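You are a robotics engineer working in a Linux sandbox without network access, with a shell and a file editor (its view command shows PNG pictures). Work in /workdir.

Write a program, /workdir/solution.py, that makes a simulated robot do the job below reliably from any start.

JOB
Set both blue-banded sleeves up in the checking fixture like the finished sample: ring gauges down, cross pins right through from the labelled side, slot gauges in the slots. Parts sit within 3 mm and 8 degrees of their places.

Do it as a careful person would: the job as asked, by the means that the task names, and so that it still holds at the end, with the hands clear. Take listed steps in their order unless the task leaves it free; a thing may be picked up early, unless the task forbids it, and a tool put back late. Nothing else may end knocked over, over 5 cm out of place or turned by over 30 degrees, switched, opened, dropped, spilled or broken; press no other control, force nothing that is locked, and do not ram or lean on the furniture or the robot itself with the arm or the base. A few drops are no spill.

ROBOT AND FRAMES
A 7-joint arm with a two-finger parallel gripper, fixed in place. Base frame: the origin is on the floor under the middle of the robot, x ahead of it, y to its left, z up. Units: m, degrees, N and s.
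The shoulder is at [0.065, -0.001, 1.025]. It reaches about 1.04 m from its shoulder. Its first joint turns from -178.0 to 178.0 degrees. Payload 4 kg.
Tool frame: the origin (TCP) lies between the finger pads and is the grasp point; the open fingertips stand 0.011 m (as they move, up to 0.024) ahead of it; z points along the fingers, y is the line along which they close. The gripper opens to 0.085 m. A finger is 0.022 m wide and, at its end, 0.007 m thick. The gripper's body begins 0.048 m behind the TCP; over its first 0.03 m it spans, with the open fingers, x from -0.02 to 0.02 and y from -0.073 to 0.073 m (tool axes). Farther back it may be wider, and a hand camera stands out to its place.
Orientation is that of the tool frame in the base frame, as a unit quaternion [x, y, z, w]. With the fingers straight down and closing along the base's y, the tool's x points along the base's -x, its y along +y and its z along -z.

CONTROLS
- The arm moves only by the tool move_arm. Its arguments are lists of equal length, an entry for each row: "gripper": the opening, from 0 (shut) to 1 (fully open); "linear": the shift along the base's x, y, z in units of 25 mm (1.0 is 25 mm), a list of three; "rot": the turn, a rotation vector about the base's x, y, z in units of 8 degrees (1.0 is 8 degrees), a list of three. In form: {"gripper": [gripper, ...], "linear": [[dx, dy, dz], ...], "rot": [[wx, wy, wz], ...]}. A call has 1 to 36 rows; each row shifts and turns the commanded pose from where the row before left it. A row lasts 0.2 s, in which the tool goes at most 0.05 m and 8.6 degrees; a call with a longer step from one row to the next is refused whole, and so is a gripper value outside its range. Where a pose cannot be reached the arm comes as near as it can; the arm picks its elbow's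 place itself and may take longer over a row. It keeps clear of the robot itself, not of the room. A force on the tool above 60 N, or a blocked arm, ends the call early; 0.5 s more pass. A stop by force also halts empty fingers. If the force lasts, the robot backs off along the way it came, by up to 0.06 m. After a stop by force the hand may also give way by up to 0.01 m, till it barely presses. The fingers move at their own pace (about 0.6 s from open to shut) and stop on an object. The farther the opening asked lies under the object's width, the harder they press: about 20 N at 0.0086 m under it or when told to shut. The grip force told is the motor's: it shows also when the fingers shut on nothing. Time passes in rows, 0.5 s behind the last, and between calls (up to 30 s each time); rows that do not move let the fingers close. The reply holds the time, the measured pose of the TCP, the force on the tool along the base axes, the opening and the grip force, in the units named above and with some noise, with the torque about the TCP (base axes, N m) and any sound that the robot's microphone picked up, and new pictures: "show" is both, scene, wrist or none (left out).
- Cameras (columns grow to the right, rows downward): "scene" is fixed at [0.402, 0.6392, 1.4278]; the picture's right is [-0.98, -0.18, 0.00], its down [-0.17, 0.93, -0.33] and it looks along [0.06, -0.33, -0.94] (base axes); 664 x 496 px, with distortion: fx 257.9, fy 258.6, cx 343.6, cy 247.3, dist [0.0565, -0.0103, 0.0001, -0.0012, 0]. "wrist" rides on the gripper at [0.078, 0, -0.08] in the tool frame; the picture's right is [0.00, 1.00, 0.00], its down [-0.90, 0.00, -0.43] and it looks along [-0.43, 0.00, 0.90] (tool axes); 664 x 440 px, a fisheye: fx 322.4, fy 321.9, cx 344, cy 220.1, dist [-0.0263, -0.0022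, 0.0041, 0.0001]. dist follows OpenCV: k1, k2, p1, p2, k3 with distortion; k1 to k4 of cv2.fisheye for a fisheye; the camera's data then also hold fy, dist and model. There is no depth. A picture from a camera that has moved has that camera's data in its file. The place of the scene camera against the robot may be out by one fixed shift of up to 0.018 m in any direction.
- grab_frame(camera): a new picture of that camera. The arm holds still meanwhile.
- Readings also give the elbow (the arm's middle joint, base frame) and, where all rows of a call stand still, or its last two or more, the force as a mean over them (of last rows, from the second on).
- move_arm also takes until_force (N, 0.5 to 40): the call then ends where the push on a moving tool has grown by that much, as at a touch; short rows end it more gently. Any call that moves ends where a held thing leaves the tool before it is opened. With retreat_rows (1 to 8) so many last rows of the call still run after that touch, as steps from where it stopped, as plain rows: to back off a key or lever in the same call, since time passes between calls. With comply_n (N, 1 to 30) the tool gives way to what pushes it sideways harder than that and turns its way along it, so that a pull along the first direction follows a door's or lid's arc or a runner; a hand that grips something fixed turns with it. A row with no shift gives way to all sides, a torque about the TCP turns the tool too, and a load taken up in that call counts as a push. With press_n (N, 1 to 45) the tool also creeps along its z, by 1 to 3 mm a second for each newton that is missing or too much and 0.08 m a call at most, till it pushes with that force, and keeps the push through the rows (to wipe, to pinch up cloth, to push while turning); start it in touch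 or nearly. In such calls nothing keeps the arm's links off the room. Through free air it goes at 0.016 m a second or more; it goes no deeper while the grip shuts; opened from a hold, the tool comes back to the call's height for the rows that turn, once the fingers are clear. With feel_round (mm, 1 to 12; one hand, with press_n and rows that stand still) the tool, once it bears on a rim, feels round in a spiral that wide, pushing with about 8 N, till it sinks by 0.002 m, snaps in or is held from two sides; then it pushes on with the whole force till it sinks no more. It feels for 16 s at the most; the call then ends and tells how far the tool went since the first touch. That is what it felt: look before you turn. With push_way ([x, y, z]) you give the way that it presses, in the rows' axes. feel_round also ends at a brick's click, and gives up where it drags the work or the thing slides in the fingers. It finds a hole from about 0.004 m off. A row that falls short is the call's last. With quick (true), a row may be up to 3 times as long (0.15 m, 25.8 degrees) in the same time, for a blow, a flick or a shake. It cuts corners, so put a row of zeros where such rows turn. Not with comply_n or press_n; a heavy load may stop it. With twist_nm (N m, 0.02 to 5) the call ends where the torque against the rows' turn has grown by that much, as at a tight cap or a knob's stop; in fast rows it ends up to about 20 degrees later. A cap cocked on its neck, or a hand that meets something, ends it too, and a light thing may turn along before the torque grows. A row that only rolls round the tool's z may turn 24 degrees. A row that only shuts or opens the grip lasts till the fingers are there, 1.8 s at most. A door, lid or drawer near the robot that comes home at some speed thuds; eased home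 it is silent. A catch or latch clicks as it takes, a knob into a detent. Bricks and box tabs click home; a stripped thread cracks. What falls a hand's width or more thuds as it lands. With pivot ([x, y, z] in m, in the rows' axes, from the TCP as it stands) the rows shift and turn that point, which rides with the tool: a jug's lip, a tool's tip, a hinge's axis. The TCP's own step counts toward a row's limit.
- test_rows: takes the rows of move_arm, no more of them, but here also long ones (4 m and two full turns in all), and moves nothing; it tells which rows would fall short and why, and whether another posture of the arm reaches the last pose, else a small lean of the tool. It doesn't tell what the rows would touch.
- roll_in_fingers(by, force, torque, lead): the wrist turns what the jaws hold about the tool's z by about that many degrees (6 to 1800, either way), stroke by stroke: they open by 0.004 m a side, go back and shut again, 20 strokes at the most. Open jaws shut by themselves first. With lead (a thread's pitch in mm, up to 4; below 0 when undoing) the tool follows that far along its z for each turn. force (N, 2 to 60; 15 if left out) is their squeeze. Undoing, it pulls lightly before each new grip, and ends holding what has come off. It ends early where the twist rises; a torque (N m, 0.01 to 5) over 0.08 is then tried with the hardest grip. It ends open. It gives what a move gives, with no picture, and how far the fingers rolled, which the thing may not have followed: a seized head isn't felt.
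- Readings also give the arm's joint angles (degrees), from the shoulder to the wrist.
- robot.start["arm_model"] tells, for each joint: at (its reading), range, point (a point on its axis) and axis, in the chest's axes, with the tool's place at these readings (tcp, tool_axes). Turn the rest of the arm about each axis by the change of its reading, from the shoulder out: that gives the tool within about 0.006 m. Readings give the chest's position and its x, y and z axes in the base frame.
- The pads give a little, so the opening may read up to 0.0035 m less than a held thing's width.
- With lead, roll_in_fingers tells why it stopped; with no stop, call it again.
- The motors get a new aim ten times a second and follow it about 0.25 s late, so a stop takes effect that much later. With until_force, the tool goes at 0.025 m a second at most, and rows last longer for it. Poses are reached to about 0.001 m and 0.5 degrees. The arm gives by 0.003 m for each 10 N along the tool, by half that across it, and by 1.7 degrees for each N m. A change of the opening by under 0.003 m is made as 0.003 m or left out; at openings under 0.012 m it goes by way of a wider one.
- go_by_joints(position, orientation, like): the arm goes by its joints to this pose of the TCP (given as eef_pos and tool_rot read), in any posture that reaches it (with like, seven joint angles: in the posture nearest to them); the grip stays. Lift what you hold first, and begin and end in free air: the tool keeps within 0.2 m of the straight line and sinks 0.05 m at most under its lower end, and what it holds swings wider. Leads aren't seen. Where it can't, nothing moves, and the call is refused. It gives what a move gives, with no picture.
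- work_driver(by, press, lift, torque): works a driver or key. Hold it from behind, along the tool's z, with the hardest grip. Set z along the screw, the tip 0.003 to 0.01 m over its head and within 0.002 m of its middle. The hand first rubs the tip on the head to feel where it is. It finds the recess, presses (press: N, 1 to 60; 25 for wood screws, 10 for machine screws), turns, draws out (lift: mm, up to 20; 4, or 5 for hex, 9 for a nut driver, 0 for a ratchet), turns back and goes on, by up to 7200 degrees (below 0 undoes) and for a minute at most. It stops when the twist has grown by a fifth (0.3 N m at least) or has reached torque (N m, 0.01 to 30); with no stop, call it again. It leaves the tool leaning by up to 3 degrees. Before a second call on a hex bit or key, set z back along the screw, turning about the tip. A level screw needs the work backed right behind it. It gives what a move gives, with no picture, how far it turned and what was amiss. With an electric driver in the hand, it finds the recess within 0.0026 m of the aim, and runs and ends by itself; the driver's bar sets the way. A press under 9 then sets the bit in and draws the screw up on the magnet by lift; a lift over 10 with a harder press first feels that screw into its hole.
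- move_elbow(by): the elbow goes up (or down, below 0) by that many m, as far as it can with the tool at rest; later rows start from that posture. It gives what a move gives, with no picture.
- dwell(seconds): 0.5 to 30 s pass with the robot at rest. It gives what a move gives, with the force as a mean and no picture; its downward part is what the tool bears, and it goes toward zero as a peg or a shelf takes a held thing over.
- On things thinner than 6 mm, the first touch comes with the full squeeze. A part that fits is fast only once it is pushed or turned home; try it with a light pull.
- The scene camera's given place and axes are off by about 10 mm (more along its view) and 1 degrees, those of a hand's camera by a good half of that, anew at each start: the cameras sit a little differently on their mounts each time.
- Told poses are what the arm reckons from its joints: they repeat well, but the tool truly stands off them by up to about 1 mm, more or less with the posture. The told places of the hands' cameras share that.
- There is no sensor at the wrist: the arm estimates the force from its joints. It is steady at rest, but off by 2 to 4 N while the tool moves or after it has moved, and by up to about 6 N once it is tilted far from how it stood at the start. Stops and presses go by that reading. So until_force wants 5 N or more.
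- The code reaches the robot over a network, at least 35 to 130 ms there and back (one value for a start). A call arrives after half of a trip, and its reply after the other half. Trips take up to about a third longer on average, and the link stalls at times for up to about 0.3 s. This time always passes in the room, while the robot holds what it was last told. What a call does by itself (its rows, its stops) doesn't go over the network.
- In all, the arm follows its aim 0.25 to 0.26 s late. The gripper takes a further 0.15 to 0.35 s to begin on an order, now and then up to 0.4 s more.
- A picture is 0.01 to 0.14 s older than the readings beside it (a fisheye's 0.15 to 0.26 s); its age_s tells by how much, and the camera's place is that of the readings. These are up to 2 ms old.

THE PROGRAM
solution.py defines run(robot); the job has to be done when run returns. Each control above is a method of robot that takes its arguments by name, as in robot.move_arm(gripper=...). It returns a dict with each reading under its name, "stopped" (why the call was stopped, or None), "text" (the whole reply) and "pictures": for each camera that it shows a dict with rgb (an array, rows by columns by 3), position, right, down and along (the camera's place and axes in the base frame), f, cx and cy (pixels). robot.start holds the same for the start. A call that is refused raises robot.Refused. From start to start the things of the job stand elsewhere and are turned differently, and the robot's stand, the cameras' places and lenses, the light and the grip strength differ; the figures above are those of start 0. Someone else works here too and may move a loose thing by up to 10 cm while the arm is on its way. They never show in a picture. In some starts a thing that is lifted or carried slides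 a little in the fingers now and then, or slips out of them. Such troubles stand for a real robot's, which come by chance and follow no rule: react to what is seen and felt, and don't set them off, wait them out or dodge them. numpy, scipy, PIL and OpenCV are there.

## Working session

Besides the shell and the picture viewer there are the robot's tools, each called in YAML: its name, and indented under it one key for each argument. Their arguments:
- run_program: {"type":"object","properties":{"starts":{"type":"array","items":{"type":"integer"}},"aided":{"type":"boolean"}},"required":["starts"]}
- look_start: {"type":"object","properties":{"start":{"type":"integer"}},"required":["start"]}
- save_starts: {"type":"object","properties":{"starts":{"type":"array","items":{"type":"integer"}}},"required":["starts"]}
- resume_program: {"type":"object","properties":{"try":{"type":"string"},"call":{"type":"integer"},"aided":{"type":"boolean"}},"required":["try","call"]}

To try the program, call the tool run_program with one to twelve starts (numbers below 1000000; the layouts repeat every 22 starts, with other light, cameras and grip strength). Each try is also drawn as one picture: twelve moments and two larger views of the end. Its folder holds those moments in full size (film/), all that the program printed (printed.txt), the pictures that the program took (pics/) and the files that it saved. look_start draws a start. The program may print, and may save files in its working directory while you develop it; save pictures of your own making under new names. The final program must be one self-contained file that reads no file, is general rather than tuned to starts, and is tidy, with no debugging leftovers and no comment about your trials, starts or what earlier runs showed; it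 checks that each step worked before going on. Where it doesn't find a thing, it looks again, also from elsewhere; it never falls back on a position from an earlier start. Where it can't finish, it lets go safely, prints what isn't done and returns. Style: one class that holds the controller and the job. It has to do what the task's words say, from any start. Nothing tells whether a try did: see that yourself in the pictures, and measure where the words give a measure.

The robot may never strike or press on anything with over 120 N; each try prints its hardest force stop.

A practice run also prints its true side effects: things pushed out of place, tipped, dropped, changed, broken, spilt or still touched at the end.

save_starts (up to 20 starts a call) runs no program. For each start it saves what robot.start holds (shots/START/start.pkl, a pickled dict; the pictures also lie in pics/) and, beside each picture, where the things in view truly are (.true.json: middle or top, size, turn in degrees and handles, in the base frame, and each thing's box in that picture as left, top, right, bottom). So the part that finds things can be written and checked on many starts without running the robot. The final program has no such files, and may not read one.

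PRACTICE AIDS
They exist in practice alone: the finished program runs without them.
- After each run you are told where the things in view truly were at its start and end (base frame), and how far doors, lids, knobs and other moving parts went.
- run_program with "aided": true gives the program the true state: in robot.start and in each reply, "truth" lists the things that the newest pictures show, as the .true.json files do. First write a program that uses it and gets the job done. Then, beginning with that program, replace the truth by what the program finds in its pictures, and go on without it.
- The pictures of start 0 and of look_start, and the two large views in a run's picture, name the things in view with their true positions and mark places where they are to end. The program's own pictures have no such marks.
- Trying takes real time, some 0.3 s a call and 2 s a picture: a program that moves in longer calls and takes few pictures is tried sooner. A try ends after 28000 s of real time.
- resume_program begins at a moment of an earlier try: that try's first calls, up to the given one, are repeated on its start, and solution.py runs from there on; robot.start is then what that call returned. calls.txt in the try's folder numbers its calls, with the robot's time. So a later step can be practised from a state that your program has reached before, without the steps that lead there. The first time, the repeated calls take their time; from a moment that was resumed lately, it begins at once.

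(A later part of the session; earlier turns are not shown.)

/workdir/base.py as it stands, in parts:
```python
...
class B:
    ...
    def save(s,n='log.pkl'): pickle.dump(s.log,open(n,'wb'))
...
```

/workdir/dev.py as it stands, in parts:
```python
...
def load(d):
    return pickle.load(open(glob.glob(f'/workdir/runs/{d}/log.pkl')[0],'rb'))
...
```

run_program:
  starts: [1082,2183,3284,4385,5486,6587,7688,8789,9890,10991,12092,13193]

```text
start 1082: the program ran to its end; ended at 424 s after 183 calls; force stops 0; side effects: none; picture: runs/029_start1082/film.png
truly, at the start (base frame, m): ring gauge middle [0.435, 0.306, 0.744], turned -41.0 degrees; blue-banded sleeve middle [0.488, 0.483, 0.764], turned -82.0 degrees; cross pin middle [0.507, 0.197, 0.743], turned -27.0 degrees; slot gauge middle [0.343, 0.359, 0.75], turned -86.0 degrees; ring gauge middle [0.774, 0.134, 0.744], turned -21.0 degrees; blue-banded sleeve middle [0.867, -0.029, 0.764], turned -107.0 degrees; cross pin middle [0.617, 0.053, 0.743], turned -145.0 degrees; slot gauge middle [0.768, -0.088, 0.75], turned 133.0 degrees; checking fixture middle [0.622, 0.226, 0.768], turned -45.0 degrees
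truly, at the end (base frame, m): ring gauge middle [0.587, 0.262, 0.76], turned -43.0 degrees; blue-banded sleeve middle [0.587, 0.261, 0.78], turned -138.0 degrees; cross pin middle [0.576, 0.251, 0.788], turned -48.0 degrees; slot gauge middle [0.587, 0.261, 0.817], turned -139.0 degrees; ring gauge middle [0.658, 0.191, 0.76], turned -21.0 degrees; blue-banded sleeve middle [0.658, 0.191, 0.78], turned -46.0 degrees; cross pin middle [0.647, 0.181, 0.788], turned -46.0 degrees; slot gauge middle [0.658, 0.191, 0.817], turned 133.0 degrees; checking fixture middle [0.622, 0.226, 0.768], turned -45.0 degrees; bore plug middle [0.88, 0.173, 0.753], turned -135.0 degrees; bore plug middle [0.87, 0.212, 0.753], turned -135.0 degrees; pulse button middle [0.893, 0.316, 0.81], slid to -0.0 (shut 0.0, open 0.004)
truly, parts that move: pulse button slides from 0 (shut) to 4 (open) mm: -0 at the start, -0 to -0 on the way, -0 at the end; demagnetiser power switch turns from 0 (shut) to 60 (open) degrees: 0 at the start, 0 to 0 on the way, 0 at the end; vice jaw slides from 0 (shut) to 36 (open) mm: 0 at the start, 0 to 0 on the way, 0 at the end; vice crank turns from 0 (shut) to 3240 (open) degrees: 0 at the start, 0 to 0 on the way, 0 at the end; comparator head slides from 0 (shut) to 42 (open) mm: 0.3 at the start, 0.3 to 0.3 on the way, 0.3 at the end; comparator power button slides from 0 (shut) to 4 (open) mm: -0 at the start, -0 to -0 on the way, -0 at the end; comparator zero button slides from 0 (shut) to 4 (open) mm: -0 at the start, -0 to -0 on the way, -0 at the end; parts scale tare button slides from 0 (shut) to 2 (open) mm: -0 at the start, -0 to -0 on the way, -0 at the end
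Trouble: a sleeve is no longer where it was.
Both sleeves are set up.

start 2183: the program ran to its end; ended at 531 s after 234 calls; force stops 0; side effects: none; picture: runs/029_start2183/film.png
truly, at the start (base frame, m): ring gauge middle [0.426, 0.585, 0.744], turned -158.0 degrees; blue-banded sleeve middle [0.353, 0.635, 0.764], turned -126.0 degrees; cross pin middle [0.411, 0.481, 0.743], turned 46.0 degrees; slot gauge middle [0.383, 0.427, 0.75], turned 67.0 degrees; ring gauge middle [0.758, 0.325, 0.744], turned 55.0 degrees; blue-banded sleeve middle [0.633, 0.273, 0.764], turned -127.0 degrees; cross pin middle [0.513, 0.328, 0.743], turned -42.0 degrees; slot gauge middle [0.578, 0.245, 0.75], turned 47.0 degrees; checking fixture middle [0.551, 0.439, 0.768], turned -45.0 degrees
truly, at the end (base frame, m): ring gauge middle [0.517, 0.475, 0.76], turned -158.0 degrees; blue-banded sleeve middle [0.516, 0.474, 0.78], turned -134.0 degrees; cross pin middle [0.505, 0.463, 0.788], turned -44.0 degrees; slot gauge middle [0.516, 0.474, 0.817], turned 136.0 degrees; ring gauge middle [0.587, 0.403, 0.76], turned 59.0 degrees; blue-banded sleeve middle [0.587, 0.403, 0.78], turned -134.0 degrees; cross pin middle [0.576, 0.392, 0.788], turned -45.0 degrees; slot gauge middle [0.588, 0.403, 0.817], turned 135.0 degrees; checking fixture middle [0.552, 0.439, 0.768], turned -45.0 degrees; bore plug middle [0.81, 0.386, 0.753], turned -135.0 degrees; bore plug middle [0.799, 0.424, 0.753], turned -135.0 degrees; pulse button middle [0.822, 0.528, 0.81], slid to -0.0 (shut 0.0, open 0.004)
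truly, parts that move: pulse button slides from 0 (shut) to 4 (open) mm: -0 at the start, -0 to -0 on the way, -0 at the end; demagnetiser power switch turns from 0 (shut) to 60 (open) degrees: 0 at the start, 0 to 0 on the way, 0 at the end; vice jaw slides from 0 (shut) to 36 (open) mm: 0 at the start, 0 to 0 on the way, 0 at the end; vice crank turns from 0 (shut) to 3240 (open) degrees: 0 at the start, 0 to 0 on the way, 0 at the end; comparator head slides from 0 (shut) to 42 (open) mm: 0.3 at the start, 0.3 to 0.3 on the way, 0.3 at the end; comparator power button slides from 0 (shut) to 4 (open) mm: -0 at the start, -0 to -0 on the way, -0 at the end; comparator zero button slides from 0 (shut) to 4 (open) mm: -0 at the start, -0 to -0 on the way, -0 at the end
Trouble: a ring gauge slipped out of the fingers.
Trouble: a slot gauge slipped out of the fingers.
Both sleeves are set up.

start 3284: the program ran to its end; ended at 439 s after 198 calls; force stops 0; side effects: none; picture: runs/029_start3284/film.png
truly, at the start (base frame, m): ring gauge middle [0.489, 0.372, 0.744], turned -65.0 degrees; blue-banded sleeve middle [0.422, 0.492, 0.764], turned -32.0 degrees; cross pin middle [0.461, 0.218, 0.743], turned -87.0 degrees; slot gauge middle [0.368, 0.348, 0.75], turned 167.0 degrees; ring gauge middle [0.727, 0.262, 0.744], turned 87.0 degrees; blue-banded sleeve middle [0.876, 0.033, 0.764], turned 0.0 degrees; cross pin middle [0.596, 0.113, 0.743], turned 87.0 degrees; slot gauge middle [0.702, 0.07, 0.75], turned -9.0 degrees; checking fixture middle [0.587, 0.262, 0.768], turned -45.0 degrees; glued sample middle [0.333, 0.531, 0.784], turned -45.0 degrees
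truly, at the end (base frame, m): ring gauge middle [0.552, 0.298, 0.76], turned -65.0 degrees; blue-banded sleeve middle [0.552, 0.297, 0.78], turned -134.0 degrees; cross pin middle [0.541, 0.286, 0.788], turned -45.0 degrees; slot gauge middle [0.552, 0.297, 0.817], turned -135.0 degrees; ring gauge middle [0.622, 0.227, 0.76], turned 87.0 degrees; blue-banded sleeve middle [0.622, 0.227, 0.78], turned -44.0 degrees; cross pin middle [0.612, 0.216, 0.788], turned -45.0 degrees; slot gauge middle [0.622, 0.226, 0.817], turned 46.0 degrees; checking fixture middle [0.587, 0.262, 0.768], turned -45.0 degrees; bore plug middle [0.845, 0.209, 0.753], turned -135.0 degrees; bore plug middle [0.834, 0.248, 0.753], turned -135.0 degrees; pulse button middle [0.858, 0.352, 0.81], slid to -0.0 (shut 0.0, open 0.004)
truly, parts that move: pulse button slides from 0 (shut) to 4 (open) mm: -0 at the start, -0 to -0 on the way, -0 at the end; demagnetiser power switch turns from 0 (shut) to 60 (open) degrees: 0 at the start, 0 to 0 on the way, 0 at the end; vice jaw slides from 0 (shut) to 36 (open) mm: 0 at the start, 0 to 0 on the way, 0 at the end; vice crank turns from 0 (shut) to 3240 (open) degrees: 0 at the start, 0 to 0 on the way, 0 at the end; comparator head slides from 0 (shut) to 42 (open) mm: 0.3 at the start, 0.3 to 0.3 on the way, 0.3 at the end; comparator power button slides from 0 (shut) to 4 (open) mm: -0 at the start, -0 to -0 on the way, -0 at the end; comparator zero button slides from 0 (shut) to 4 (open) mm: -0 at the start, -0 to -0 on the way, -0 at the end; parts scale tare button slides from 0 (shut) to 2 (open) mm: -0 at the start, -0 to -0 on the way, -0 at the end
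Both sleeves are set up.

start 4385: the program ran to its end; ended at 475 s after 200 calls; force stops 0; side effects: none; picture: runs/029_start4385/film.png
truly, at the start (base frame, m): ring gauge middle [0.643, 0.441, 0.744], turned -12.0 degrees; blue-banded sleeve middle [0.338, 0.418, 0.764], turned -153.0 degrees; cross pin middle [0.407, 0.271, 0.743], turned -32.0 degrees; slot gauge middle [0.429, 0.384, 0.75], turned -178.0 degrees; ring gauge middle [0.715, 0.258, 0.744], turned 133.0 degrees; blue-banded sleeve middle [0.819, 0.047, 0.764], turned -107.0 degrees; cross pin middle [0.577, 0.109, 0.743], turned 147.0 degrees; slot gauge middle [0.711, 0.145, 0.75], turned -167.0 degrees; checking fixture middle [0.587, 0.262, 0.768], turned -45.0 degrees
truly, at the end (base frame, m): ring gauge middle [0.622, 0.227, 0.76], turned 167.0 degrees; blue-banded sleeve middle [0.552, 0.297, 0.78], turned -135.0 degrees; cross pin middle [0.54, 0.286, 0.788], turned -46.0 degrees; slot gauge middle [0.552, 0.297, 0.817], turned -135.0 degrees; ring gauge middle [0.552, 0.297, 0.76], turned 133.0 degrees; blue-banded sleeve middle [0.622, 0.227, 0.78], turned -45.0 degrees; cross pin middle [0.612, 0.215, 0.788], turned -44.0 degrees; slot gauge middle [0.622, 0.227, 0.817], turned -136.0 degrees; checking fixture middle [0.587, 0.262, 0.768], turned -45.0 degrees; bore plug middle [0.845, 0.209, 0.753], turned -135.0 degrees; bore plug middle [0.834, 0.248, 0.753], turned -135.0 degrees; pulse button middle [0.858, 0.352, 0.81], slid to -0.0 (shut 0.0, open 0.004)
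truly, parts that move: pulse button slides from 0 (shut) to 4 (open) mm: -0 at the start, -0 to -0 on the way, -0 at the end; demagnetiser power switch turns from 0 (shut) to 60 (open) degrees: 0 at the start, 0 to 0 on the way, 0 at the end; vice jaw slides from 0 (shut) to 36 (open) mm: 0 at the start, 0 to 0 on the way, 0 at the end; vice crank turns from 0 (shut) to 3240 (open) degrees: 0 at the start, 0 to 0 on the way, 0 at the end; comparator head slides from 0 (shut) to 42 (open) mm: 0.3 at the start, 0.3 to 0.3 on the way, 0.3 at the end; comparator power button slides from 0 (shut) to 4 (open) mm: -0 at the start, -0 to -0 on the way, -0 at the end; comparator zero button slides from 0 (shut) to 4 (open) mm: -0 at the start, -0 to -0 on the way, -0 at the end
Trouble: a sleeve is no longer where it was.
Both sleeves are set up.

start 5486: the program ran to its end; ended at 543 s after 235 calls; force stops 0; side effects: none; picture: runs/029_start5486/film.png
truly, at the start (base frame, m): ring gauge middle [0.484, 0.543, 0.744], turned -9.0 degrees; blue-banded sleeve middle [0.352, 0.512, 0.764], turned 44.0 degrees; cross pin middle [0.505, 0.342, 0.743], turned 72.0 degrees; slot gauge middle [0.392, 0.394, 0.75], turned 108.0 degrees; ring gauge middle [0.695, 0.29, 0.744], turned -35.0 degrees; blue-banded sleeve middle [0.859, 0.193, 0.764], turned -122.0 degrees; cross pin middle [0.586, 0.252, 0.743], turned 168.0 degrees; slot gauge middle [0.801, 0.153, 0.75], turned -14.0 degrees
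truly, at the end (base frame, m): ring gauge middle [0.552, 0.439, 0.76], turned -8.0 degrees; blue-banded sleeve middle [0.552, 0.439, 0.78], turned 46.0 degrees; cross pin middle [0.542, 0.428, 0.788], turned -43.0 degrees; slot gauge middle [0.552, 0.439, 0.817], turned 134.0 degrees; ring gauge middle [0.622, 0.368, 0.76], turned -36.0 degrees; blue-banded sleeve middle [0.622, 0.368, 0.78], turned -135.0 degrees; cross pin middle [0.611, 0.358, 0.788], turned -47.0 degrees; slot gauge middle [0.622, 0.368, 0.817], turned 44.0 degrees; checking fixture middle [0.587, 0.403, 0.768], turned -45.0 degrees; bore plug middle [0.845, 0.35, 0.753], turned -135.0 degrees; bore plug middle [0.834, 0.389, 0.753], turned -135.0 degrees; pulse button middle [0.858, 0.493, 0.81], slid to -0.0 (shut 0.0, open 0.004)
truly, parts that move: pulse button slides from 0 (shut) to 4 (open) mm: -0 at the start, -0 to -0 on the way, -0 at the end; demagnetiser power switch turns from 0 (shut) to 60 (open) degrees: 0 at the start, 0 to 0 on the way, 0 at the end; vice jaw slides from 0 (shut) to 36 (open) mm: 0 at the start, 0 to 0 on the way, 0 at the end; vice crank turns from 0 (shut) to 3240 (open) degrees: 0 at the start, 0 to 0 on the way, 0 at the end; comparator head slides from 0 (shut) to 42 (open) mm: 0.3 at the start, 0.3 to 0.3 on the way, 0.3 at the end; comparator power button slides from 0 (shut) to 4 (open) mm: -0 at the start, -0 to -0 on the way, -0 at the end; comparator zero button slides from 0 (shut) to 4 (open) mm: -0 at the start, -0 to -0 on the way, -0 at the end; parts scale tare button slides from 0 (shut) to 2 (open) mm: -0 at the start, -0 to -0 on the way, -0 at the end
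Trouble: a ring gauge slipped out of the fingers.
Trouble: a slot gauge was not gripped properly.
Both sleeves are set up.

start 6587: the program ran to its end; ended at 478 s after 215 calls; force stops 0; side effects: none; picture: runs/029_start6587/film.png
truly, at the start (base frame, m): ring gauge middle [0.529, 0.421, 0.744], turned 166.0 degrees; blue-banded sleeve middle [0.344, 0.326, 0.764], turned 73.0 degrees; cross pin middle [0.406, 0.273, 0.743], turned 115.0 degrees; slot gauge middle [0.442, 0.386, 0.75], turned -170.0 degrees; ring gauge middle [0.763, 0.266, 0.744], turned -130.0 degrees; blue-banded sleeve middle [0.777, 0.037, 0.764], turned 141.0 degrees; cross pin middle [0.673, 0.066, 0.743], turned -95.0 degrees; slot gauge middle [0.726, 0.0, 0.75], turned -127.0 degrees; glued sample middle [0.368, 0.496, 0.784], turned -45.0 degrees
truly, at the end (base frame, m): ring gauge middle [0.588, 0.262, 0.76], turned 166.0 degrees; blue-banded sleeve middle [0.587, 0.262, 0.78], turned 44.0 degrees; cross pin middle [0.576, 0.252, 0.788], turned -47.0 degrees; slot gauge middle [0.588, 0.262, 0.817], turned 134.0 degrees; ring gauge middle [0.658, 0.192, 0.76], turned -130.0 degrees; blue-banded sleeve middle [0.658, 0.192, 0.78], turned 136.0 degrees; cross pin middle [0.646, 0.18, 0.788], turned -45.0 degrees; slot gauge middle [0.658, 0.192, 0.817], turned -44.0 degrees; checking fixture middle [0.622, 0.226, 0.768], turned -45.0 degrees; bore plug middle [0.88, 0.173, 0.753], turned -135.0 degrees; bore plug middle [0.87, 0.212, 0.753], turned -135.0 degrees; pulse button middle [0.893, 0.316, 0.81], slid to -0.0 (shut 0.0, open 0.004)
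truly, parts that move: vice jaw slides from 0 (shut) to 36 (open) mm: 0 at the start, 0 to 0 on the way, 0 at the end; vice crank turns from 0 (shut) to 3240 (open) degrees: 0 at the start, 0 to 0 on the way, 0 at the end; pulse button slides from 0 (shut) to 4 (open) mm: -0 at the start, -0 to -0 on the way, -0 at the end; demagnetiser power switch turns from 0 (shut) to 60 (open) degrees: 0 at the start, 0 to 0 on the way, 0 at the end; comparator head slides from 0 (shut) to 42 (open) mm: 0.3 at the start, 0.3 to 0.3 on the way, 0.3 at the end
Both sleeves are set up.

start 7688: the program ran to its end; ended at 545 s after 199 calls; force stops 0; side effects: none; picture: runs/029_start7688/film.png
truly, at the start (base frame, m): ring gauge middle [0.556, 0.447, 0.744], turned 0.0 degrees; blue-banded sleeve middle [0.398, 0.688, 0.764], turned 134.0 degrees; cross pin middle [0.305, 0.524, 0.743], turned 130.0 degrees; slot gauge middle [0.436, 0.612, 0.75], turned 125.0 degrees; ring gauge middle [0.49, 0.338, 0.744], turned -133.0 degrees; blue-banded sleeve middle [0.312, 0.237, 0.764], turned -138.0 degrees; cross pin middle [0.264, 0.356, 0.743], turned 106.0 degrees; slot gauge middle [0.402, 0.133, 0.75], turned 178.0 degrees; checking fixture middle [0.4, 0.42, 0.768], turned -90.0 degrees
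truly, at the end (base frame, m): ring gauge middle [0.4, 0.37, 0.76], turned 58.0 degrees; blue-banded sleeve middle [0.4, 0.47, 0.78], turned 92.0 degrees; cross pin middle [0.385, 0.469, 0.788], turned -88.0 degrees; slot gauge middle [0.4, 0.47, 0.817], turned 92.0 degrees; ring gauge middle [0.4, 0.47, 0.76], turned -133.0 degrees; blue-banded sleeve middle [0.4, 0.37, 0.78], turned -92.0 degrees; cross pin middle [0.386, 0.37, 0.788], turned -91.0 degrees; slot gauge middle [0.401, 0.37, 0.817], turned 177.0 degrees; checking fixture middle [0.4, 0.42, 0.768], turned -90.0 degrees; bore plug middle [0.545, 0.2, 0.753], turned 180.0 degrees; bore plug middle [0.565, 0.235, 0.753], turned 180.0 degrees; pulse button middle [0.655, 0.292, 0.81], slid to -0.0 (shut 0.0, open 0.004)
truly, parts that move: pulse button slides from 0 (shut) to 4 (open) mm: -0 at the start, -0 to -0 on the way, -0 at the end; demagnetiser power switch turns from 0 (shut) to 60 (open) degrees: 0 at the start, 0 to 0 on the way, 0 at the end; vice jaw slides from 0 (shut) to 36 (open) mm: 0 at the start, 0 to 0 on the way, 0 at the end; vice crank turns from 0 (shut) to 3240 (open) degrees: 0 at the start, 0 to 0 on the way, 0 at the end; comparator head slides from 0 (shut) to 42 (open) mm: 0.3 at the start, 0.3 to 0.3 on the way, 0.3 at the end; comparator power button slides from 0 (shut) to 4 (open) mm: -0 at the start, -0 to -0 on the way, -0 at the end; comparator zero button slides from 0 (shut) to 4 (open) mm: -0 at the start, -0 to -0 on the way, -0 at the end
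Trouble: a ring gauge was not gripped properly.
Trouble: a ring gauge slipped out of the fingers.
Both sleeves are set up.

start 8789: the program ran to its end; ended at 461 s after 193 calls; force stops 0; side effects: none; picture: runs/029_start8789/film.png
truly, at the start (base frame, m): ring gauge middle [0.695, 0.373, 0.744], turned -147.0 degrees; blue-banded sleeve middle [0.431, 0.35, 0.764], turned 0.0 degrees; cross pin middle [0.409, 0.165, 0.743], turned 52.0 degrees; slot gauge middle [0.34, 0.271, 0.75], turned -118.0 degrees; ring gauge middle [0.748, 0.06, 0.744], turned -134.0 degrees; blue-banded sleeve middle [0.84, 0.05, 0.764], turned 37.0 degrees; cross pin middle [0.639, 0.013, 0.743], turned 135.0 degrees; slot gauge middle [0.725, -0.045, 0.75], turned 131.0 degrees; glued sample middle [0.368, 0.425, 0.784], turned -45.0 degrees; checking fixture middle [0.622, 0.156, 0.768], turned -45.0 degrees; vice jaw middle [0.543, 0.574, 0.784], slid to 0.0 (shut 0.0, open 0.036)
truly, at the end (base frame, m): ring gauge middle [0.657, 0.12, 0.76], turned 109.0 degrees; blue-banded sleeve middle [0.587, 0.191, 0.78], turned -44.0 degrees; cross pin middle [0.576, 0.18, 0.788], turned -44.0 degrees; slot gauge middle [0.588, 0.191, 0.817], turned -134.0 degrees; ring gauge middle [0.588, 0.191, 0.76], turned -135.0 degrees; blue-banded sleeve middle [0.657, 0.12, 0.78], turned 135.0 degrees; cross pin middle [0.646, 0.11, 0.788], turned -45.0 degrees; slot gauge middle [0.658, 0.12, 0.817], turned 134.0 degrees; checking fixture middle [0.622, 0.156, 0.768], turned -45.0 degrees; bore plug middle [0.88, 0.103, 0.753], turned -135.0 degrees; bore plug middle [0.87, 0.142, 0.753], turned -135.0 degrees; pulse button middle [0.893, 0.246, 0.81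], slid to -0.0 (shut 0.0, open 0.004)
truly, parts that move: vice jaw slides from 0 (shut) to 36 (open) mm: 0 at the start, 0 to 0 on the way, 0 at the end; pulse button slides from 0 (shut) to 4 (open) mm: -0 at the start, -0 to -0 on the way, -0 at the end; demagnetiser power switch turns from 0 (shut) to 60 (open) degrees: 0 at the start, 0 to 0 on the way, 0 at the end; vice crank turns from 0 (shut) to 3240 (open) degrees: 0 at the start, 0 to 0 on the way, 0 at the end; comparator head slides from 0 (shut) to 42 (open) mm: 0.3 at the start, 0.3 to 0.3 on the way, 0.3 at the end; comparator power button slides from 0 (shut) to 4 (open) mm: -0 at the start, -0 to -0 on the way, -0 at the end
Trouble: a sleeve is no longer where it was.
Both sleeves are set up.

start 9890: the program ran to its end; ended at 511 s after 224 calls; force stops 0; side effects: none; picture: runs/029_start9890/film.png
truly, at the start (base frame, m): ring gauge middle [0.517, 0.49, 0.744], turned 85.0 degrees; blue-banded sleeve middle [0.344, 0.389, 0.764], turned 24.0 degrees; cross pin middle [0.465, 0.318, 0.743], turned -22.0 degrees; slot gauge middle [0.398, 0.485, 0.75], turned 46.0 degrees; ring gauge middle [0.69, 0.417, 0.744], turned 86.0 degrees; blue-banded sleeve middle [0.75, 0.057, 0.764], turned -107.0 degrees; cross pin middle [0.619, 0.088, 0.743], turned 17.0 degrees; slot gauge middle [0.622, 0.183, 0.75], turned 73.0 degrees; checking fixture middle [0.587, 0.332, 0.768], turned -45.0 degrees
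truly, at the end (base frame, m): ring gauge middle [0.552, 0.368, 0.76], turned 85.0 degrees; blue-banded sleeve middle [0.552, 0.368, 0.78], turned -46.0 degrees; cross pin middle [0.541, 0.357, 0.788], turned -44.0 degrees; slot gauge middle [0.552, 0.368, 0.817], turned 43.0 degrees; ring gauge middle [0.623, 0.297, 0.76], turned -124.0 degrees; blue-banded sleeve middle [0.622, 0.297, 0.78], turned -44.0 degrees; cross pin middle [0.611, 0.286, 0.788], turned 138.0 degrees; slot gauge middle [0.622, 0.297, 0.817], turned 136.0 degrees; checking fixture middle [0.587, 0.332, 0.768], turned -45.0 degrees; bore plug middle [0.845, 0.279, 0.753], turned -135.0 degrees; bore plug middle [0.834, 0.318, 0.753], turned -135.0 degrees; pulse button middle [0.858, 0.422, 0.81], slid to -0.0 (shut 0.0, open 0.004)
truly, parts that move: pulse button slides from 0 (shut) to 4 (open) mm: -0 at the start, -0 to -0 on the way, -0 at the end; demagnetiser power switch turns from 0 (shut) to 60 (open) degrees: 0 at the start, 0 to 0 on the way, 0 at the end; vice jaw slides from 0 (shut) to 36 (open) mm: 0 at the start, 0 to 0 on the way, 0 at the end; vice crank turns from 0 (shut) to 3240 (open) degrees: 0 at the start, 0 to 0 on the way, 0 at the end; comparator head slides from 0 (shut) to 42 (open) mm: 0.3 at the start, 0.3 to 0.3 on the way, 0.3 at the end; parts scale tare button slides from 0 (shut) to 2 (open) mm: -0 at the start, -0 to -0 on the way, -0 at the end
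Trouble: a sleeve is no longer where it was.
Trouble: a cross pin slipped out of the fingers.
Both sleeves are set up.

start 10991: the program ran to its end; ended at 469 s after 188 calls; force stops 0; side effects: check pin1 on the floor; picture: runs/029_start10991/film.png
truly, at the start (base frame, m): ring gauge middle [0.681, 0.37, 0.744], turned 65.0 degrees; blue-banded sleeve middle [0.477, 0.449, 0.764], turned -49.0 degrees; cross pin middle [0.459, 0.236, 0.743], turned -28.0 degrees; slot gauge middle [0.418, 0.349, 0.75], turned 127.0 degrees; ring gauge middle [0.739, 0.099, 0.744], turned 31.0 degrees; blue-banded sleeve middle [0.905, 0.057, 0.764], turned -117.0 degrees; cross pin middle [0.615, 0.028, 0.743], turned -169.0 degrees; slot gauge middle [0.807, -0.008, 0.75], turned -146.0 degrees
truly, at the end (base frame, m): ring gauge middle [0.588, 0.262, 0.76], turned -175.0 degrees; blue-banded sleeve middle [0.587, 0.262, 0.78], turned -45.0 degrees; cross pin middle [0.576, 0.25, 0.788], turned -45.0 degrees; slot gauge middle [0.418, 0.349, 0.75], turned 127.0 degrees; ring gauge middle [0.658, 0.192, 0.76], turned 31.0 degrees; blue-banded sleeve middle [0.658, 0.191, 0.78], turned -45.0 degrees; slot gauge middle [0.807, -0.008, 0.75], turned -146.0 degrees; bore plug middle [0.88, 0.173, 0.753], turned -135.0 degrees; bore plug middle [0.87, 0.212, 0.753], turned -135.0 degrees; comparator head middle [1.105, 0.257, 0.922], slid to 0.0003 (shut 0.0, open 0.042); pulse button middle [0.893, 0.316, 0.81], slid to -0.0 (shut 0.0, open 0.004); setting master middle [1.061, 0.014, 0.765], turned -135.0 degrees; demagnetiser power switch middle [0.946, 0.369, 0.816], turned to 0.0 degrees (shut 0.0, open 60.0); comparator power button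 middle [1.165, 0.167, 0.79], slid to -0.0 (shut 0.0, open 0.004); checking fixture middle [0.622, 0.226, 0.768], turned -45.0 degrees; comparator zero button middle [1.205, 0.128, 0.79], slid to -0.0 (shut 0.0, open 0.004)
truly, parts that move: pulse button slides from 0 (shut) to 4 (open) mm: -0 at the start, -0 to -0 on the way, -0 at the end; demagnetiser power switch turns from 0 (shut) to 60 (open) degrees: 0 at the start, 0 to 0 on the way, 0 at the end; vice jaw slides from 0 (shut) to 36 (open) mm: 0 at the start, 0 to 0 on the way, 0 at the end; vice crank turns from 0 (shut) to 3240 (open) degrees: 0 at the start, 0 to 0 on the way, 0 at the end; comparator head slides from 0 (shut) to 42 (open) mm: 0.3 at the start, 0.3 to 0.3 on the way, 0.3 at the end; comparator power button slides from 0 (shut) to 4 (open) mm: -0 at the start, -0 to -0 on the way, -0 at the end; comparator zero button slides from 0 (shut) to 4 (open) mm: -0 at the start, -0 to -0 on the way, -0 at the end; parts scale tare button slides from 0 (shut) to 2 (open) mm: -0 at the start, -0 to -0 on the way, -0 at the end
Trouble: a cross pin slipped out of the fingers.
Trouble: a cross pin slipped out of the fingers.
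Giving up: a cross pin was not found.
Not done: right cross pin, left slot gauge, right slot gauge.

start 12092: the program ran to its end; ended at 483 s after 210 calls; force stops 0; side effects: none; picture: runs/029_start12092/film.png
truly, at the start (base frame, m): ring gauge middle [0.695, 0.273, 0.744], turned -165.0 degrees; blue-banded sleeve middle [0.295, 0.322, 0.764], turned -45.0 degrees; cross pin middle [0.44, 0.124, 0.743], turned -24.0 degrees; slot gauge middle [0.288, 0.221, 0.75], turned 40.0 degrees; ring gauge middle [0.711, 0.091, 0.744], turned -76.0 degrees; blue-banded sleeve middle [0.633, 0.021, 0.764], turned 51.0 degrees; cross pin middle [0.681, -0.036, 0.743], turned -44.0 degrees; slot gauge middle [0.741, -0.062, 0.75], turned 93.0 degrees; checking fixture middle [0.552, 0.156, 0.768], turned -45.0 degrees
truly, at the end (base frame, m): ring gauge middle [0.516, 0.191, 0.76], turned -30.0 degrees; blue-banded sleeve middle [0.587, 0.121, 0.78], turned -46.0 degrees; cross pin middle [0.505, 0.18, 0.788], turned -46.0 degrees; slot gauge middle [0.516, 0.191, 0.817], turned 43.0 degrees; ring gauge middle [0.587, 0.121, 0.76], turned -75.0 degrees; blue-banded sleeve middle [0.516, 0.191, 0.78], turned 45.0 degrees; cross pin middle [0.576, 0.11, 0.788], turned -45.0 degrees; slot gauge middle [0.587, 0.121, 0.817], turned 132.0 degrees; checking fixture middle [0.552, 0.156, 0.768], turned -45.0 degrees; bore plug middle [0.81, 0.103, 0.753], turned -135.0 degrees; bore plug middle [0.799, 0.142, 0.753], turned -135.0 degrees; pulse button middle [0.822, 0.246, 0.81], slid to -0.0 (shut 0.0, open 0.004)
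truly, parts that move: pulse button slides from 0 (shut) to 4 (open) mm: -0 at the start, -0 to -0 on the way, -0 at the end; vice jaw slides from 0 (shut) to 36 (open) mm: 0 at the start, 0 to 0 on the way, 0 at the end; demagnetiser power switch turns from 0 (shut) to 60 (open) degrees: 0 at the start, 0 to 0 on the way, 0 at the end; vice crank turns from 0 (shut) to 3240 (open) degrees: 0 at the start, 0 to 0 on the way, 0 at the end; comparator head slides from 0 (shut) to 42 (open) mm: 0.3 at the start, 0.3 to 0.3 on the way, 0.3 at the end; comparator power button slides from 0 (shut) to 4 (open) mm: -0 at the start, -0 to -0 on the way, -0 at the end
Both sleeves are set up.

start 13193: the program ran to its end; ended at 483 s after 211 calls; force stops 0; side effects: none; picture: runs/029_start13193/film.png
truly, at the start (base frame, m): ring gauge middle [0.127, 0.689, 0.744], turned -176.0 degrees; blue-banded sleeve middle [-0.006, 0.427, 0.764], turned -18.0 degrees; cross pin middle [0.118, 0.517, 0.743], turned 79.0 degrees; slot gauge middle [0.015, 0.357, 0.75], turned 36.0 degrees; ring gauge middle [0.47, 0.497, 0.744], turned -29.0 degrees; blue-banded sleeve middle [0.497, 0.413, 0.764], turned -99.0 degrees; cross pin middle [0.439, 0.401, 0.743], turned 166.0 degrees; slot gauge middle [0.561, 0.398, 0.75], turned 117.0 degrees; checking fixture middle [0.28, 0.5, 0.768], turned 0.0 degrees
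truly, at the end (base frame, m): ring gauge middle [0.23, 0.501, 0.76], turned -41.0 degrees; blue-banded sleeve middle [0.23, 0.5, 0.78], turned 2.0 degrees; cross pin middle [0.23, 0.486, 0.788], turned 0.0 degrees; slot gauge middle [0.23, 0.5, 0.817], turned 1.0 degrees; ring gauge middle [0.33, 0.501, 0.76], turned -28.0 degrees; blue-banded sleeve middle [0.33, 0.5, 0.78], turned -89.0 degrees; cross pin middle [0.33, 0.485, 0.788], turned 1.0 degrees; slot gauge middle [0.329, 0.5, 0.817], turned -179.0 degrees; checking fixture middle [0.28, 0.5, 0.768], turned 0.0 degrees; bore plug middle [0.5, 0.645, 0.753], turned -90.0 degrees; bore plug middle [0.465, 0.665, 0.753], turned -90.0 degrees; pulse button middle [0.408, 0.755, 0.81], slid to -0.0 (shut 0.0, open 0.004)
truly, parts that move: pulse button slides from 0 (shut) to 4 (open) mm: -0 at the start, -0 to -0 on the way, -0 at the end; demagnetiser power switch turns from 0 (shut) to 60 (open) degrees: 0 at the start, 0 to 0 on the way, 0 at the end; vice jaw slides from 0 (shut) to 36 (open) mm: 0 at the start, 0 to 0 on the way, 0 at the end; vice crank turns from 0 (shut) to 3240 (open) degrees: 0 at the start, 0 to 0 on the way, 0 at the end; comparator head slides from 0 (shut) to 42 (open) mm: 0.3 at the start, 0.3 to 0.3 on the way, 0.3 at the end; comparator power button slides from 0 (shut) to 4 (open) mm: -0 at the start, -0 to -0 on the way, -0 at the end
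Trouble: a slot gauge slipped out of the fingers.
Both sleeves are set up.
```

```bash
cd /workdir; ls; ls runs/029_start10991; cat runs/029_start10991/printed.txt; cmp solution.py final_v2.py && echo same
```

```text
base.py
build.sh
cal1.pkl
cal2.pkl
cal5.pkl
cal8.pkl
chk.py
d.sh
dev.py
e.sh
ed.py
final.sh
final_v1.py
final_v2.py
inhand.pkl
lint.py
mkstate.py
mont.py
parts1.pkl
pics
proto.py
rec.py
resume.txt
runs
shots
show.py
solution.py
src
src_v12
start0
states
t1.py
t10.py
t11.py
t12.py
t13.py
t14.py
t15.py
t16.py
t17.py
t18.py
t19.py
t2.py
t20.py
t21.py
t22.py
t23.py
t24.py
t25.py
t26.py
t27.py
t28.py
t29.py
t3.py
t30.py
t31.py
t32.py
t33.py
t34.py
t35.py
t36.py
t37.py
t38.py
t39.py
t4.py
t40.py
t41.py
t42.py
t5.py
t6.py
t7.py
t8.py
t9.py
t_ring.py
t_ring2.py
t_sample.py
t_smoke.py
t_touch.py
t_turn.py
t_turn2.py
t_turn3.py
t_up.py
t_up2.py
v
vis0.py
x_drop.py
x_flip.py
x_forget.py
x_resume.py
x_survey.py
x_unflip.py
calls.txt
film
film.png
pics
printed.txt
solution.py
Trouble: a cross pin slipped out of the fingers.
Trouble: a cross pin slipped out of the fingers.
Giving up: a cross pin was not found.
Not done: right cross pin, left slot gauge, right slot gauge.
same
```

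View /workdir/runs/029_start10991/film.png

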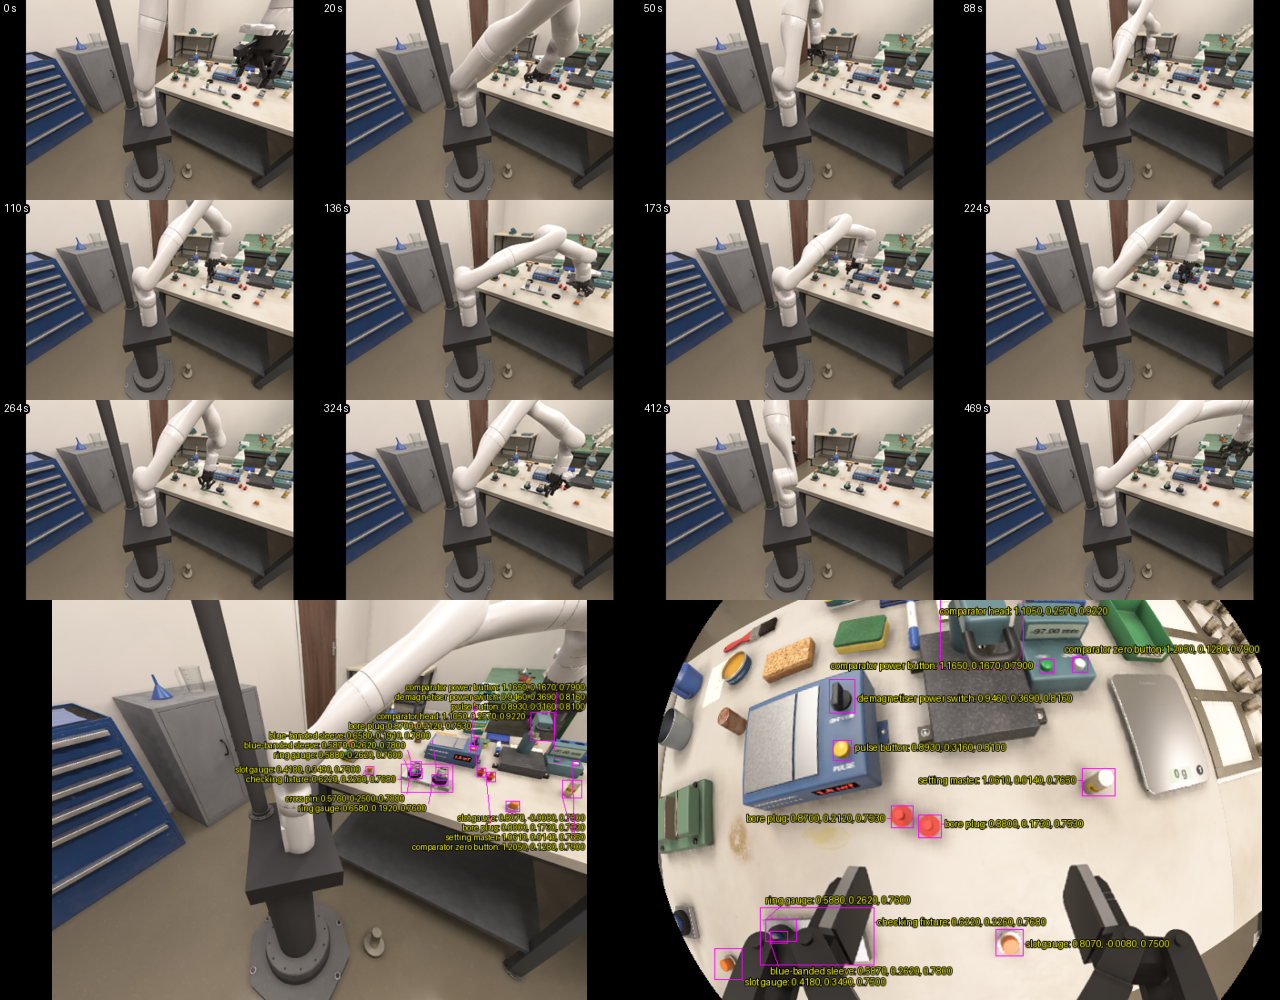

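```bash
cd /workdir; cat runs/029_start10991/calls.txt | cut -c1-170 | head -220; ls runs/029_start10991/pics | head -200 | tr '\n' ' '; ls runs/029_start10991/film
```

```text
1 6.4 s move_arm
2 7.4 s move_arm
3 12.1 s move_arm
4 13.1 s move_arm
5 19.7 s move_arm
6 20.6 s move_arm
7 26.5 s move_arm
8 27.4 s move_arm
9 33.9 s move_arm
10 34.9 s move_arm
11 41.6 s move_arm
12 42.6 s move_arm
13 50.3 s move_arm
14 51.3 s move_arm
15 53.6 s move_arm
16 54.6 s move_arm
17 57.5 s move_arm
18 59.2 s move_arm
19 61.6 s move_arm
20 62.6 s move_arm
21 64.7 s move_arm
22 65.7 s move_arm
23 87.7 s move_arm
24 88.7 s move_arm
25 90.7 s move_arm
26 93.9 s move_arm
27 95.1 s move_arm
28 96.7 s move_arm
29 97.7 s move_arm
30 103.4 s move_arm
31 104.4 s move_arm
32 107.6 s move_arm
33 108.6 s move_arm
34 109.6 s move_arm
35 110.5 s move_arm
36 115.1 s move_arm
37 116.1 s move_arm
38 119.6 s move_arm
39 120.5 s move_arm
40 122.3 s move_arm
41 123.3 s move_arm
42 128.8 s move_arm
43 129.8 s move_arm
44 131.9 s move_arm
45 135.1 s move_arm
46 136.5 s move_arm
47 138.1 s move_arm
48 139.0 s move_arm
49 145.4 s move_arm
50 146.3 s move_arm
51 149.3 s move_arm
52 150.3 s move_arm
53 154.9 s move_arm
54 155.8 s move_arm
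55 159.3 s move_arm
56 160.3 s move_arm
57 162.0 s move_arm
58 163.0 s move_arm
59 173.2 s move_arm
60 174.2 s move_arm
61 176.1 s move_arm
62 179.3 s move_arm
63 180.7 s move_arm
64 182.3 s move_arm
65 188.2 s move_arm
66 189.2 s move_arm
67 192.0 s move_arm
68 192.9 s move_arm
69 197.9 s move_arm
70 198.9 s move_arm
71 201.9 s move_arm
72 202.9 s move_arm
73 204.6 s move_arm
74 205.6 s move_arm
75 211.3 s move_arm
76 212.3 s move_arm
77 214.1 s move_arm
78 217.2 s move_arm
79 218.4 s move_arm
80 220.5 s move_arm
81 223.8 s move_arm
82 224.8 s move_arm
83 227.7 s move_arm
84 232.7 s move_arm
85 233.7 s move_arm
86 236.7 s move_arm
87 237.7 s move_arm
88 239.3 s move_arm
89 240.4 s move_arm
90 247.8 s move_arm
91 248.7 s move_arm
92 250.5 s move_arm
93 253.7 s move_arm
94 255.1 s move_arm
95 256.7 s move_arm
96 259.4 s move_arm
97 260.3 s move_arm
98 262.9 s move_arm
99 263.8 s move_arm
100 266.4 s move_arm
101 267.4 s move_arm
102 271.5 s move_arm
103 272.5 s move_arm
104 274.5 s move_arm
105 275.5 s move_arm
106 277.1 s move_arm
107 278.1 s move_arm
108 285.8 s move_arm
109 286.7 s move_arm
110 288.3 s move_arm
111 291.5 s move_arm
112 292.7 s move_arm
113 294.3 s move_arm
114 295.9 s move_arm
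115 300.7 s move_arm
116 301.7 s move_arm
117 303.8 s move_arm
118 304.8 s move_arm
119 307.1 s move_arm
120 308.0 s move_arm
121 324.2 s move_arm
122 325.2 s move_arm
123 327.1 s move_arm
124 330.3 s move_arm
125 331.5 s move_arm
126 333.3 s move_arm
127 335.9 s move_arm
128 339.8 s move_arm
129 340.7 s move_arm
130 343.3 s move_arm
131 344.3 s move_arm
132 346.8 s move_arm
133 347.8 s move_arm
134 355.3 s move_arm
135 357.0 s move_arm
136 359.2 s move_arm
137 360.2 s move_arm
138 362.3 s move_arm
139 363.3 s move_arm
140 365.5 s move_arm
141 366.5 s move_arm
142 368.6 s move_arm
143 369.6 s move_arm
144 371.9 s move_arm
145 372.8 s move_arm
146 375.8 s move_arm
147 376.7 s move_arm
148 386.1 s move_arm
149 387.1 s move_arm
150 389.9 s move_arm
151 390.9 s move_arm
152 392.9 s move_arm
153 393.9 s move_arm
154 396.0 s move_arm
155 397.0 s move_arm
156 399.0 s move_arm
157 400.0 s move_arm
158 402.0 s move_arm
159 403.0 s move_arm
160 412.3 s move_arm
161 413.3 s move_arm
162 415.4 s move_arm
163 416.4 s move_arm
164 418.9 s move_arm
165 419.9 s move_arm
166 422.1 s move_arm
167 423.1 s move_arm
168 425.6 s move_arm
169 426.6 s move_arm
170 428.8 s move_arm
171 429.8 s move_arm
172 432.0 s move_arm
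173 433.0 s move_arm
174 436.5 s move_arm
175 437.5 s move_arm
176 444.9 s move_arm
177 445.9 s move_arm
178 448.0 s move_arm
179 448.9 s move_arm
180 450.9 s move_arm
181 451.8 s move_arm
182 453.9 s move_arm
183 454.9 s move_arm
184 457.0 s move_arm
185 458.0 s move_arm
186 460.2 s move_arm
187 461.2 s move_arm
188 468.6 s move_arm
000_scene.json 000_scene.png 000_wrist.json 000_wrist.png 003_wrist.json 003_wrist.png 006_wrist.json 006_wrist.png 009_wrist.json 009_wrist.png 012_wrist.json 012_wrist.png 015_wrist.json 015_wrist.png 018_wrist.json 018_wrist.png 021_wrist.json 021_wrist.png 023_wrist.json 023_wrist.png 026_wrist.json 026_wrist.png 028_wrist.json 028_wrist.png 031_wrist.json 031_wrist.png 034_wrist.json 034_wrist.png 040_wrist.json 040_wrist.png 043_wrist.json 043_wrist.png 050_wrist.json 050_wrist.png 053_wrist.json 053_wrist.png 056_wrist.json 056_wrist.png 059_wrist.json 059_wrist.png 065_wrist.json 065_wrist.png 068_wrist.json 068_wrist.png 073_wrist.json 073_wrist.png 075_wrist.json 075_wrist.png 077_wrist.json 077_wrist.png 080_wrist.json 080_wrist.png 087_wrist.json 087_wrist.png 091_wrist.json 091_wrist.png 094_wrist.json 094_wrist.png 096_wrist.json 096_wrist.png 099_wrist.json 099_wrist.png 106_wrist.json 106_wrist.png 109_wrist.json 109_wrist.png 112_wrist.json 112_wrist.png 114_wrist.json 114_wrist.png 116_wrist.json 116_wrist.png 123_wrist.json 123_wrist.png 125_wrist.json 125_wrist.png 130_wrist.json 130_wrist.png 132_wrist.json 132_wrist.png 134_wrist.json 134_wrist.png 137_wrist.json 137_wrist.png 145_wrist.json 145_wrist.png 147_wrist.json 147_wrist.png 149_wrist.json 149_wrist.png 152_wrist.json 152_wrist.png 159_wrist.json 159_wrist.png 162_wrist.json 162_wrist.png 164_wrist.json 164_wrist.png 166_wrist.json 166_wrist.png 168_wrist.json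 168_wrist.png 171_wrist.json 171_wrist.png 173_wrist.json 173_wrist.png 175_wrist.json 175_wrist.png 177_wrist.json 177_wrist.png 179_wrist.json 179_wrist.png 182_wrist.json 182_wrist.png 184_wrist.json 184_wrist.png 186_wrist.json 186_wrist.png 188_wrist.json 188_wrist.png 190_wrist.json 190_wrist.png 192_wrist.json 192_wrist.png 195_wrist.json 195_wrist.png 197_wrist.json 197_wrist.png 199_wrist.json 199_wrist.png 201_wrist.json 201_wrist.png 203_wrist.json 203_wrist.png 205_wrist.json 205_wrist.png 207_wrist.json 207_wrist.png 210_wrist.json 210_wrist.png 212_wrist.json 212_wrist.png 214_wrist.json 214_wrist.png 216_wrist.json 216_wrist.png 218_wrist.json 218_wrist.png 220_wrist.json 220_wrist.png 223_wrist.json 223_wrist.png 00_0s.png
01_20s.png
02_50s.png
03_88s.png
04_110s.png
05_136s.png
06_173s.png
07_224s.png
08_264s.png
09_324s.png
10_412s.png
11_469s.png
```

```bash
cd /workdir; python - <<'E'
from PIL import Image, ImageDraw
import json
ids=[145,147,149,152,159,162,164,166,168,171,173,175]
ids=[123,125,130,132,134,137,145,147,149,152,159,162]
W,H=498,330
im=Image.new('RGB',(W*3,H*4))
for k,i in enumerate(ids):
    p=Image.open(f'runs/029_start10991/pics/{i:03d}_wrist.png').convert('RGB').resize((W,H))
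    d=ImageDraw.Draw(p); j=json.load(open(f'runs/029_start10991/pics/{i:03d}_wrist.json'))
    d.text((5,5),f"{i} {[round(x,3) for x in j['position']]}",fill=(255,255,0))
    im.paste(p,((k%3)*W,(k//3)*H))
im.save('v/a.png')
E
```

```text
(no output)
```

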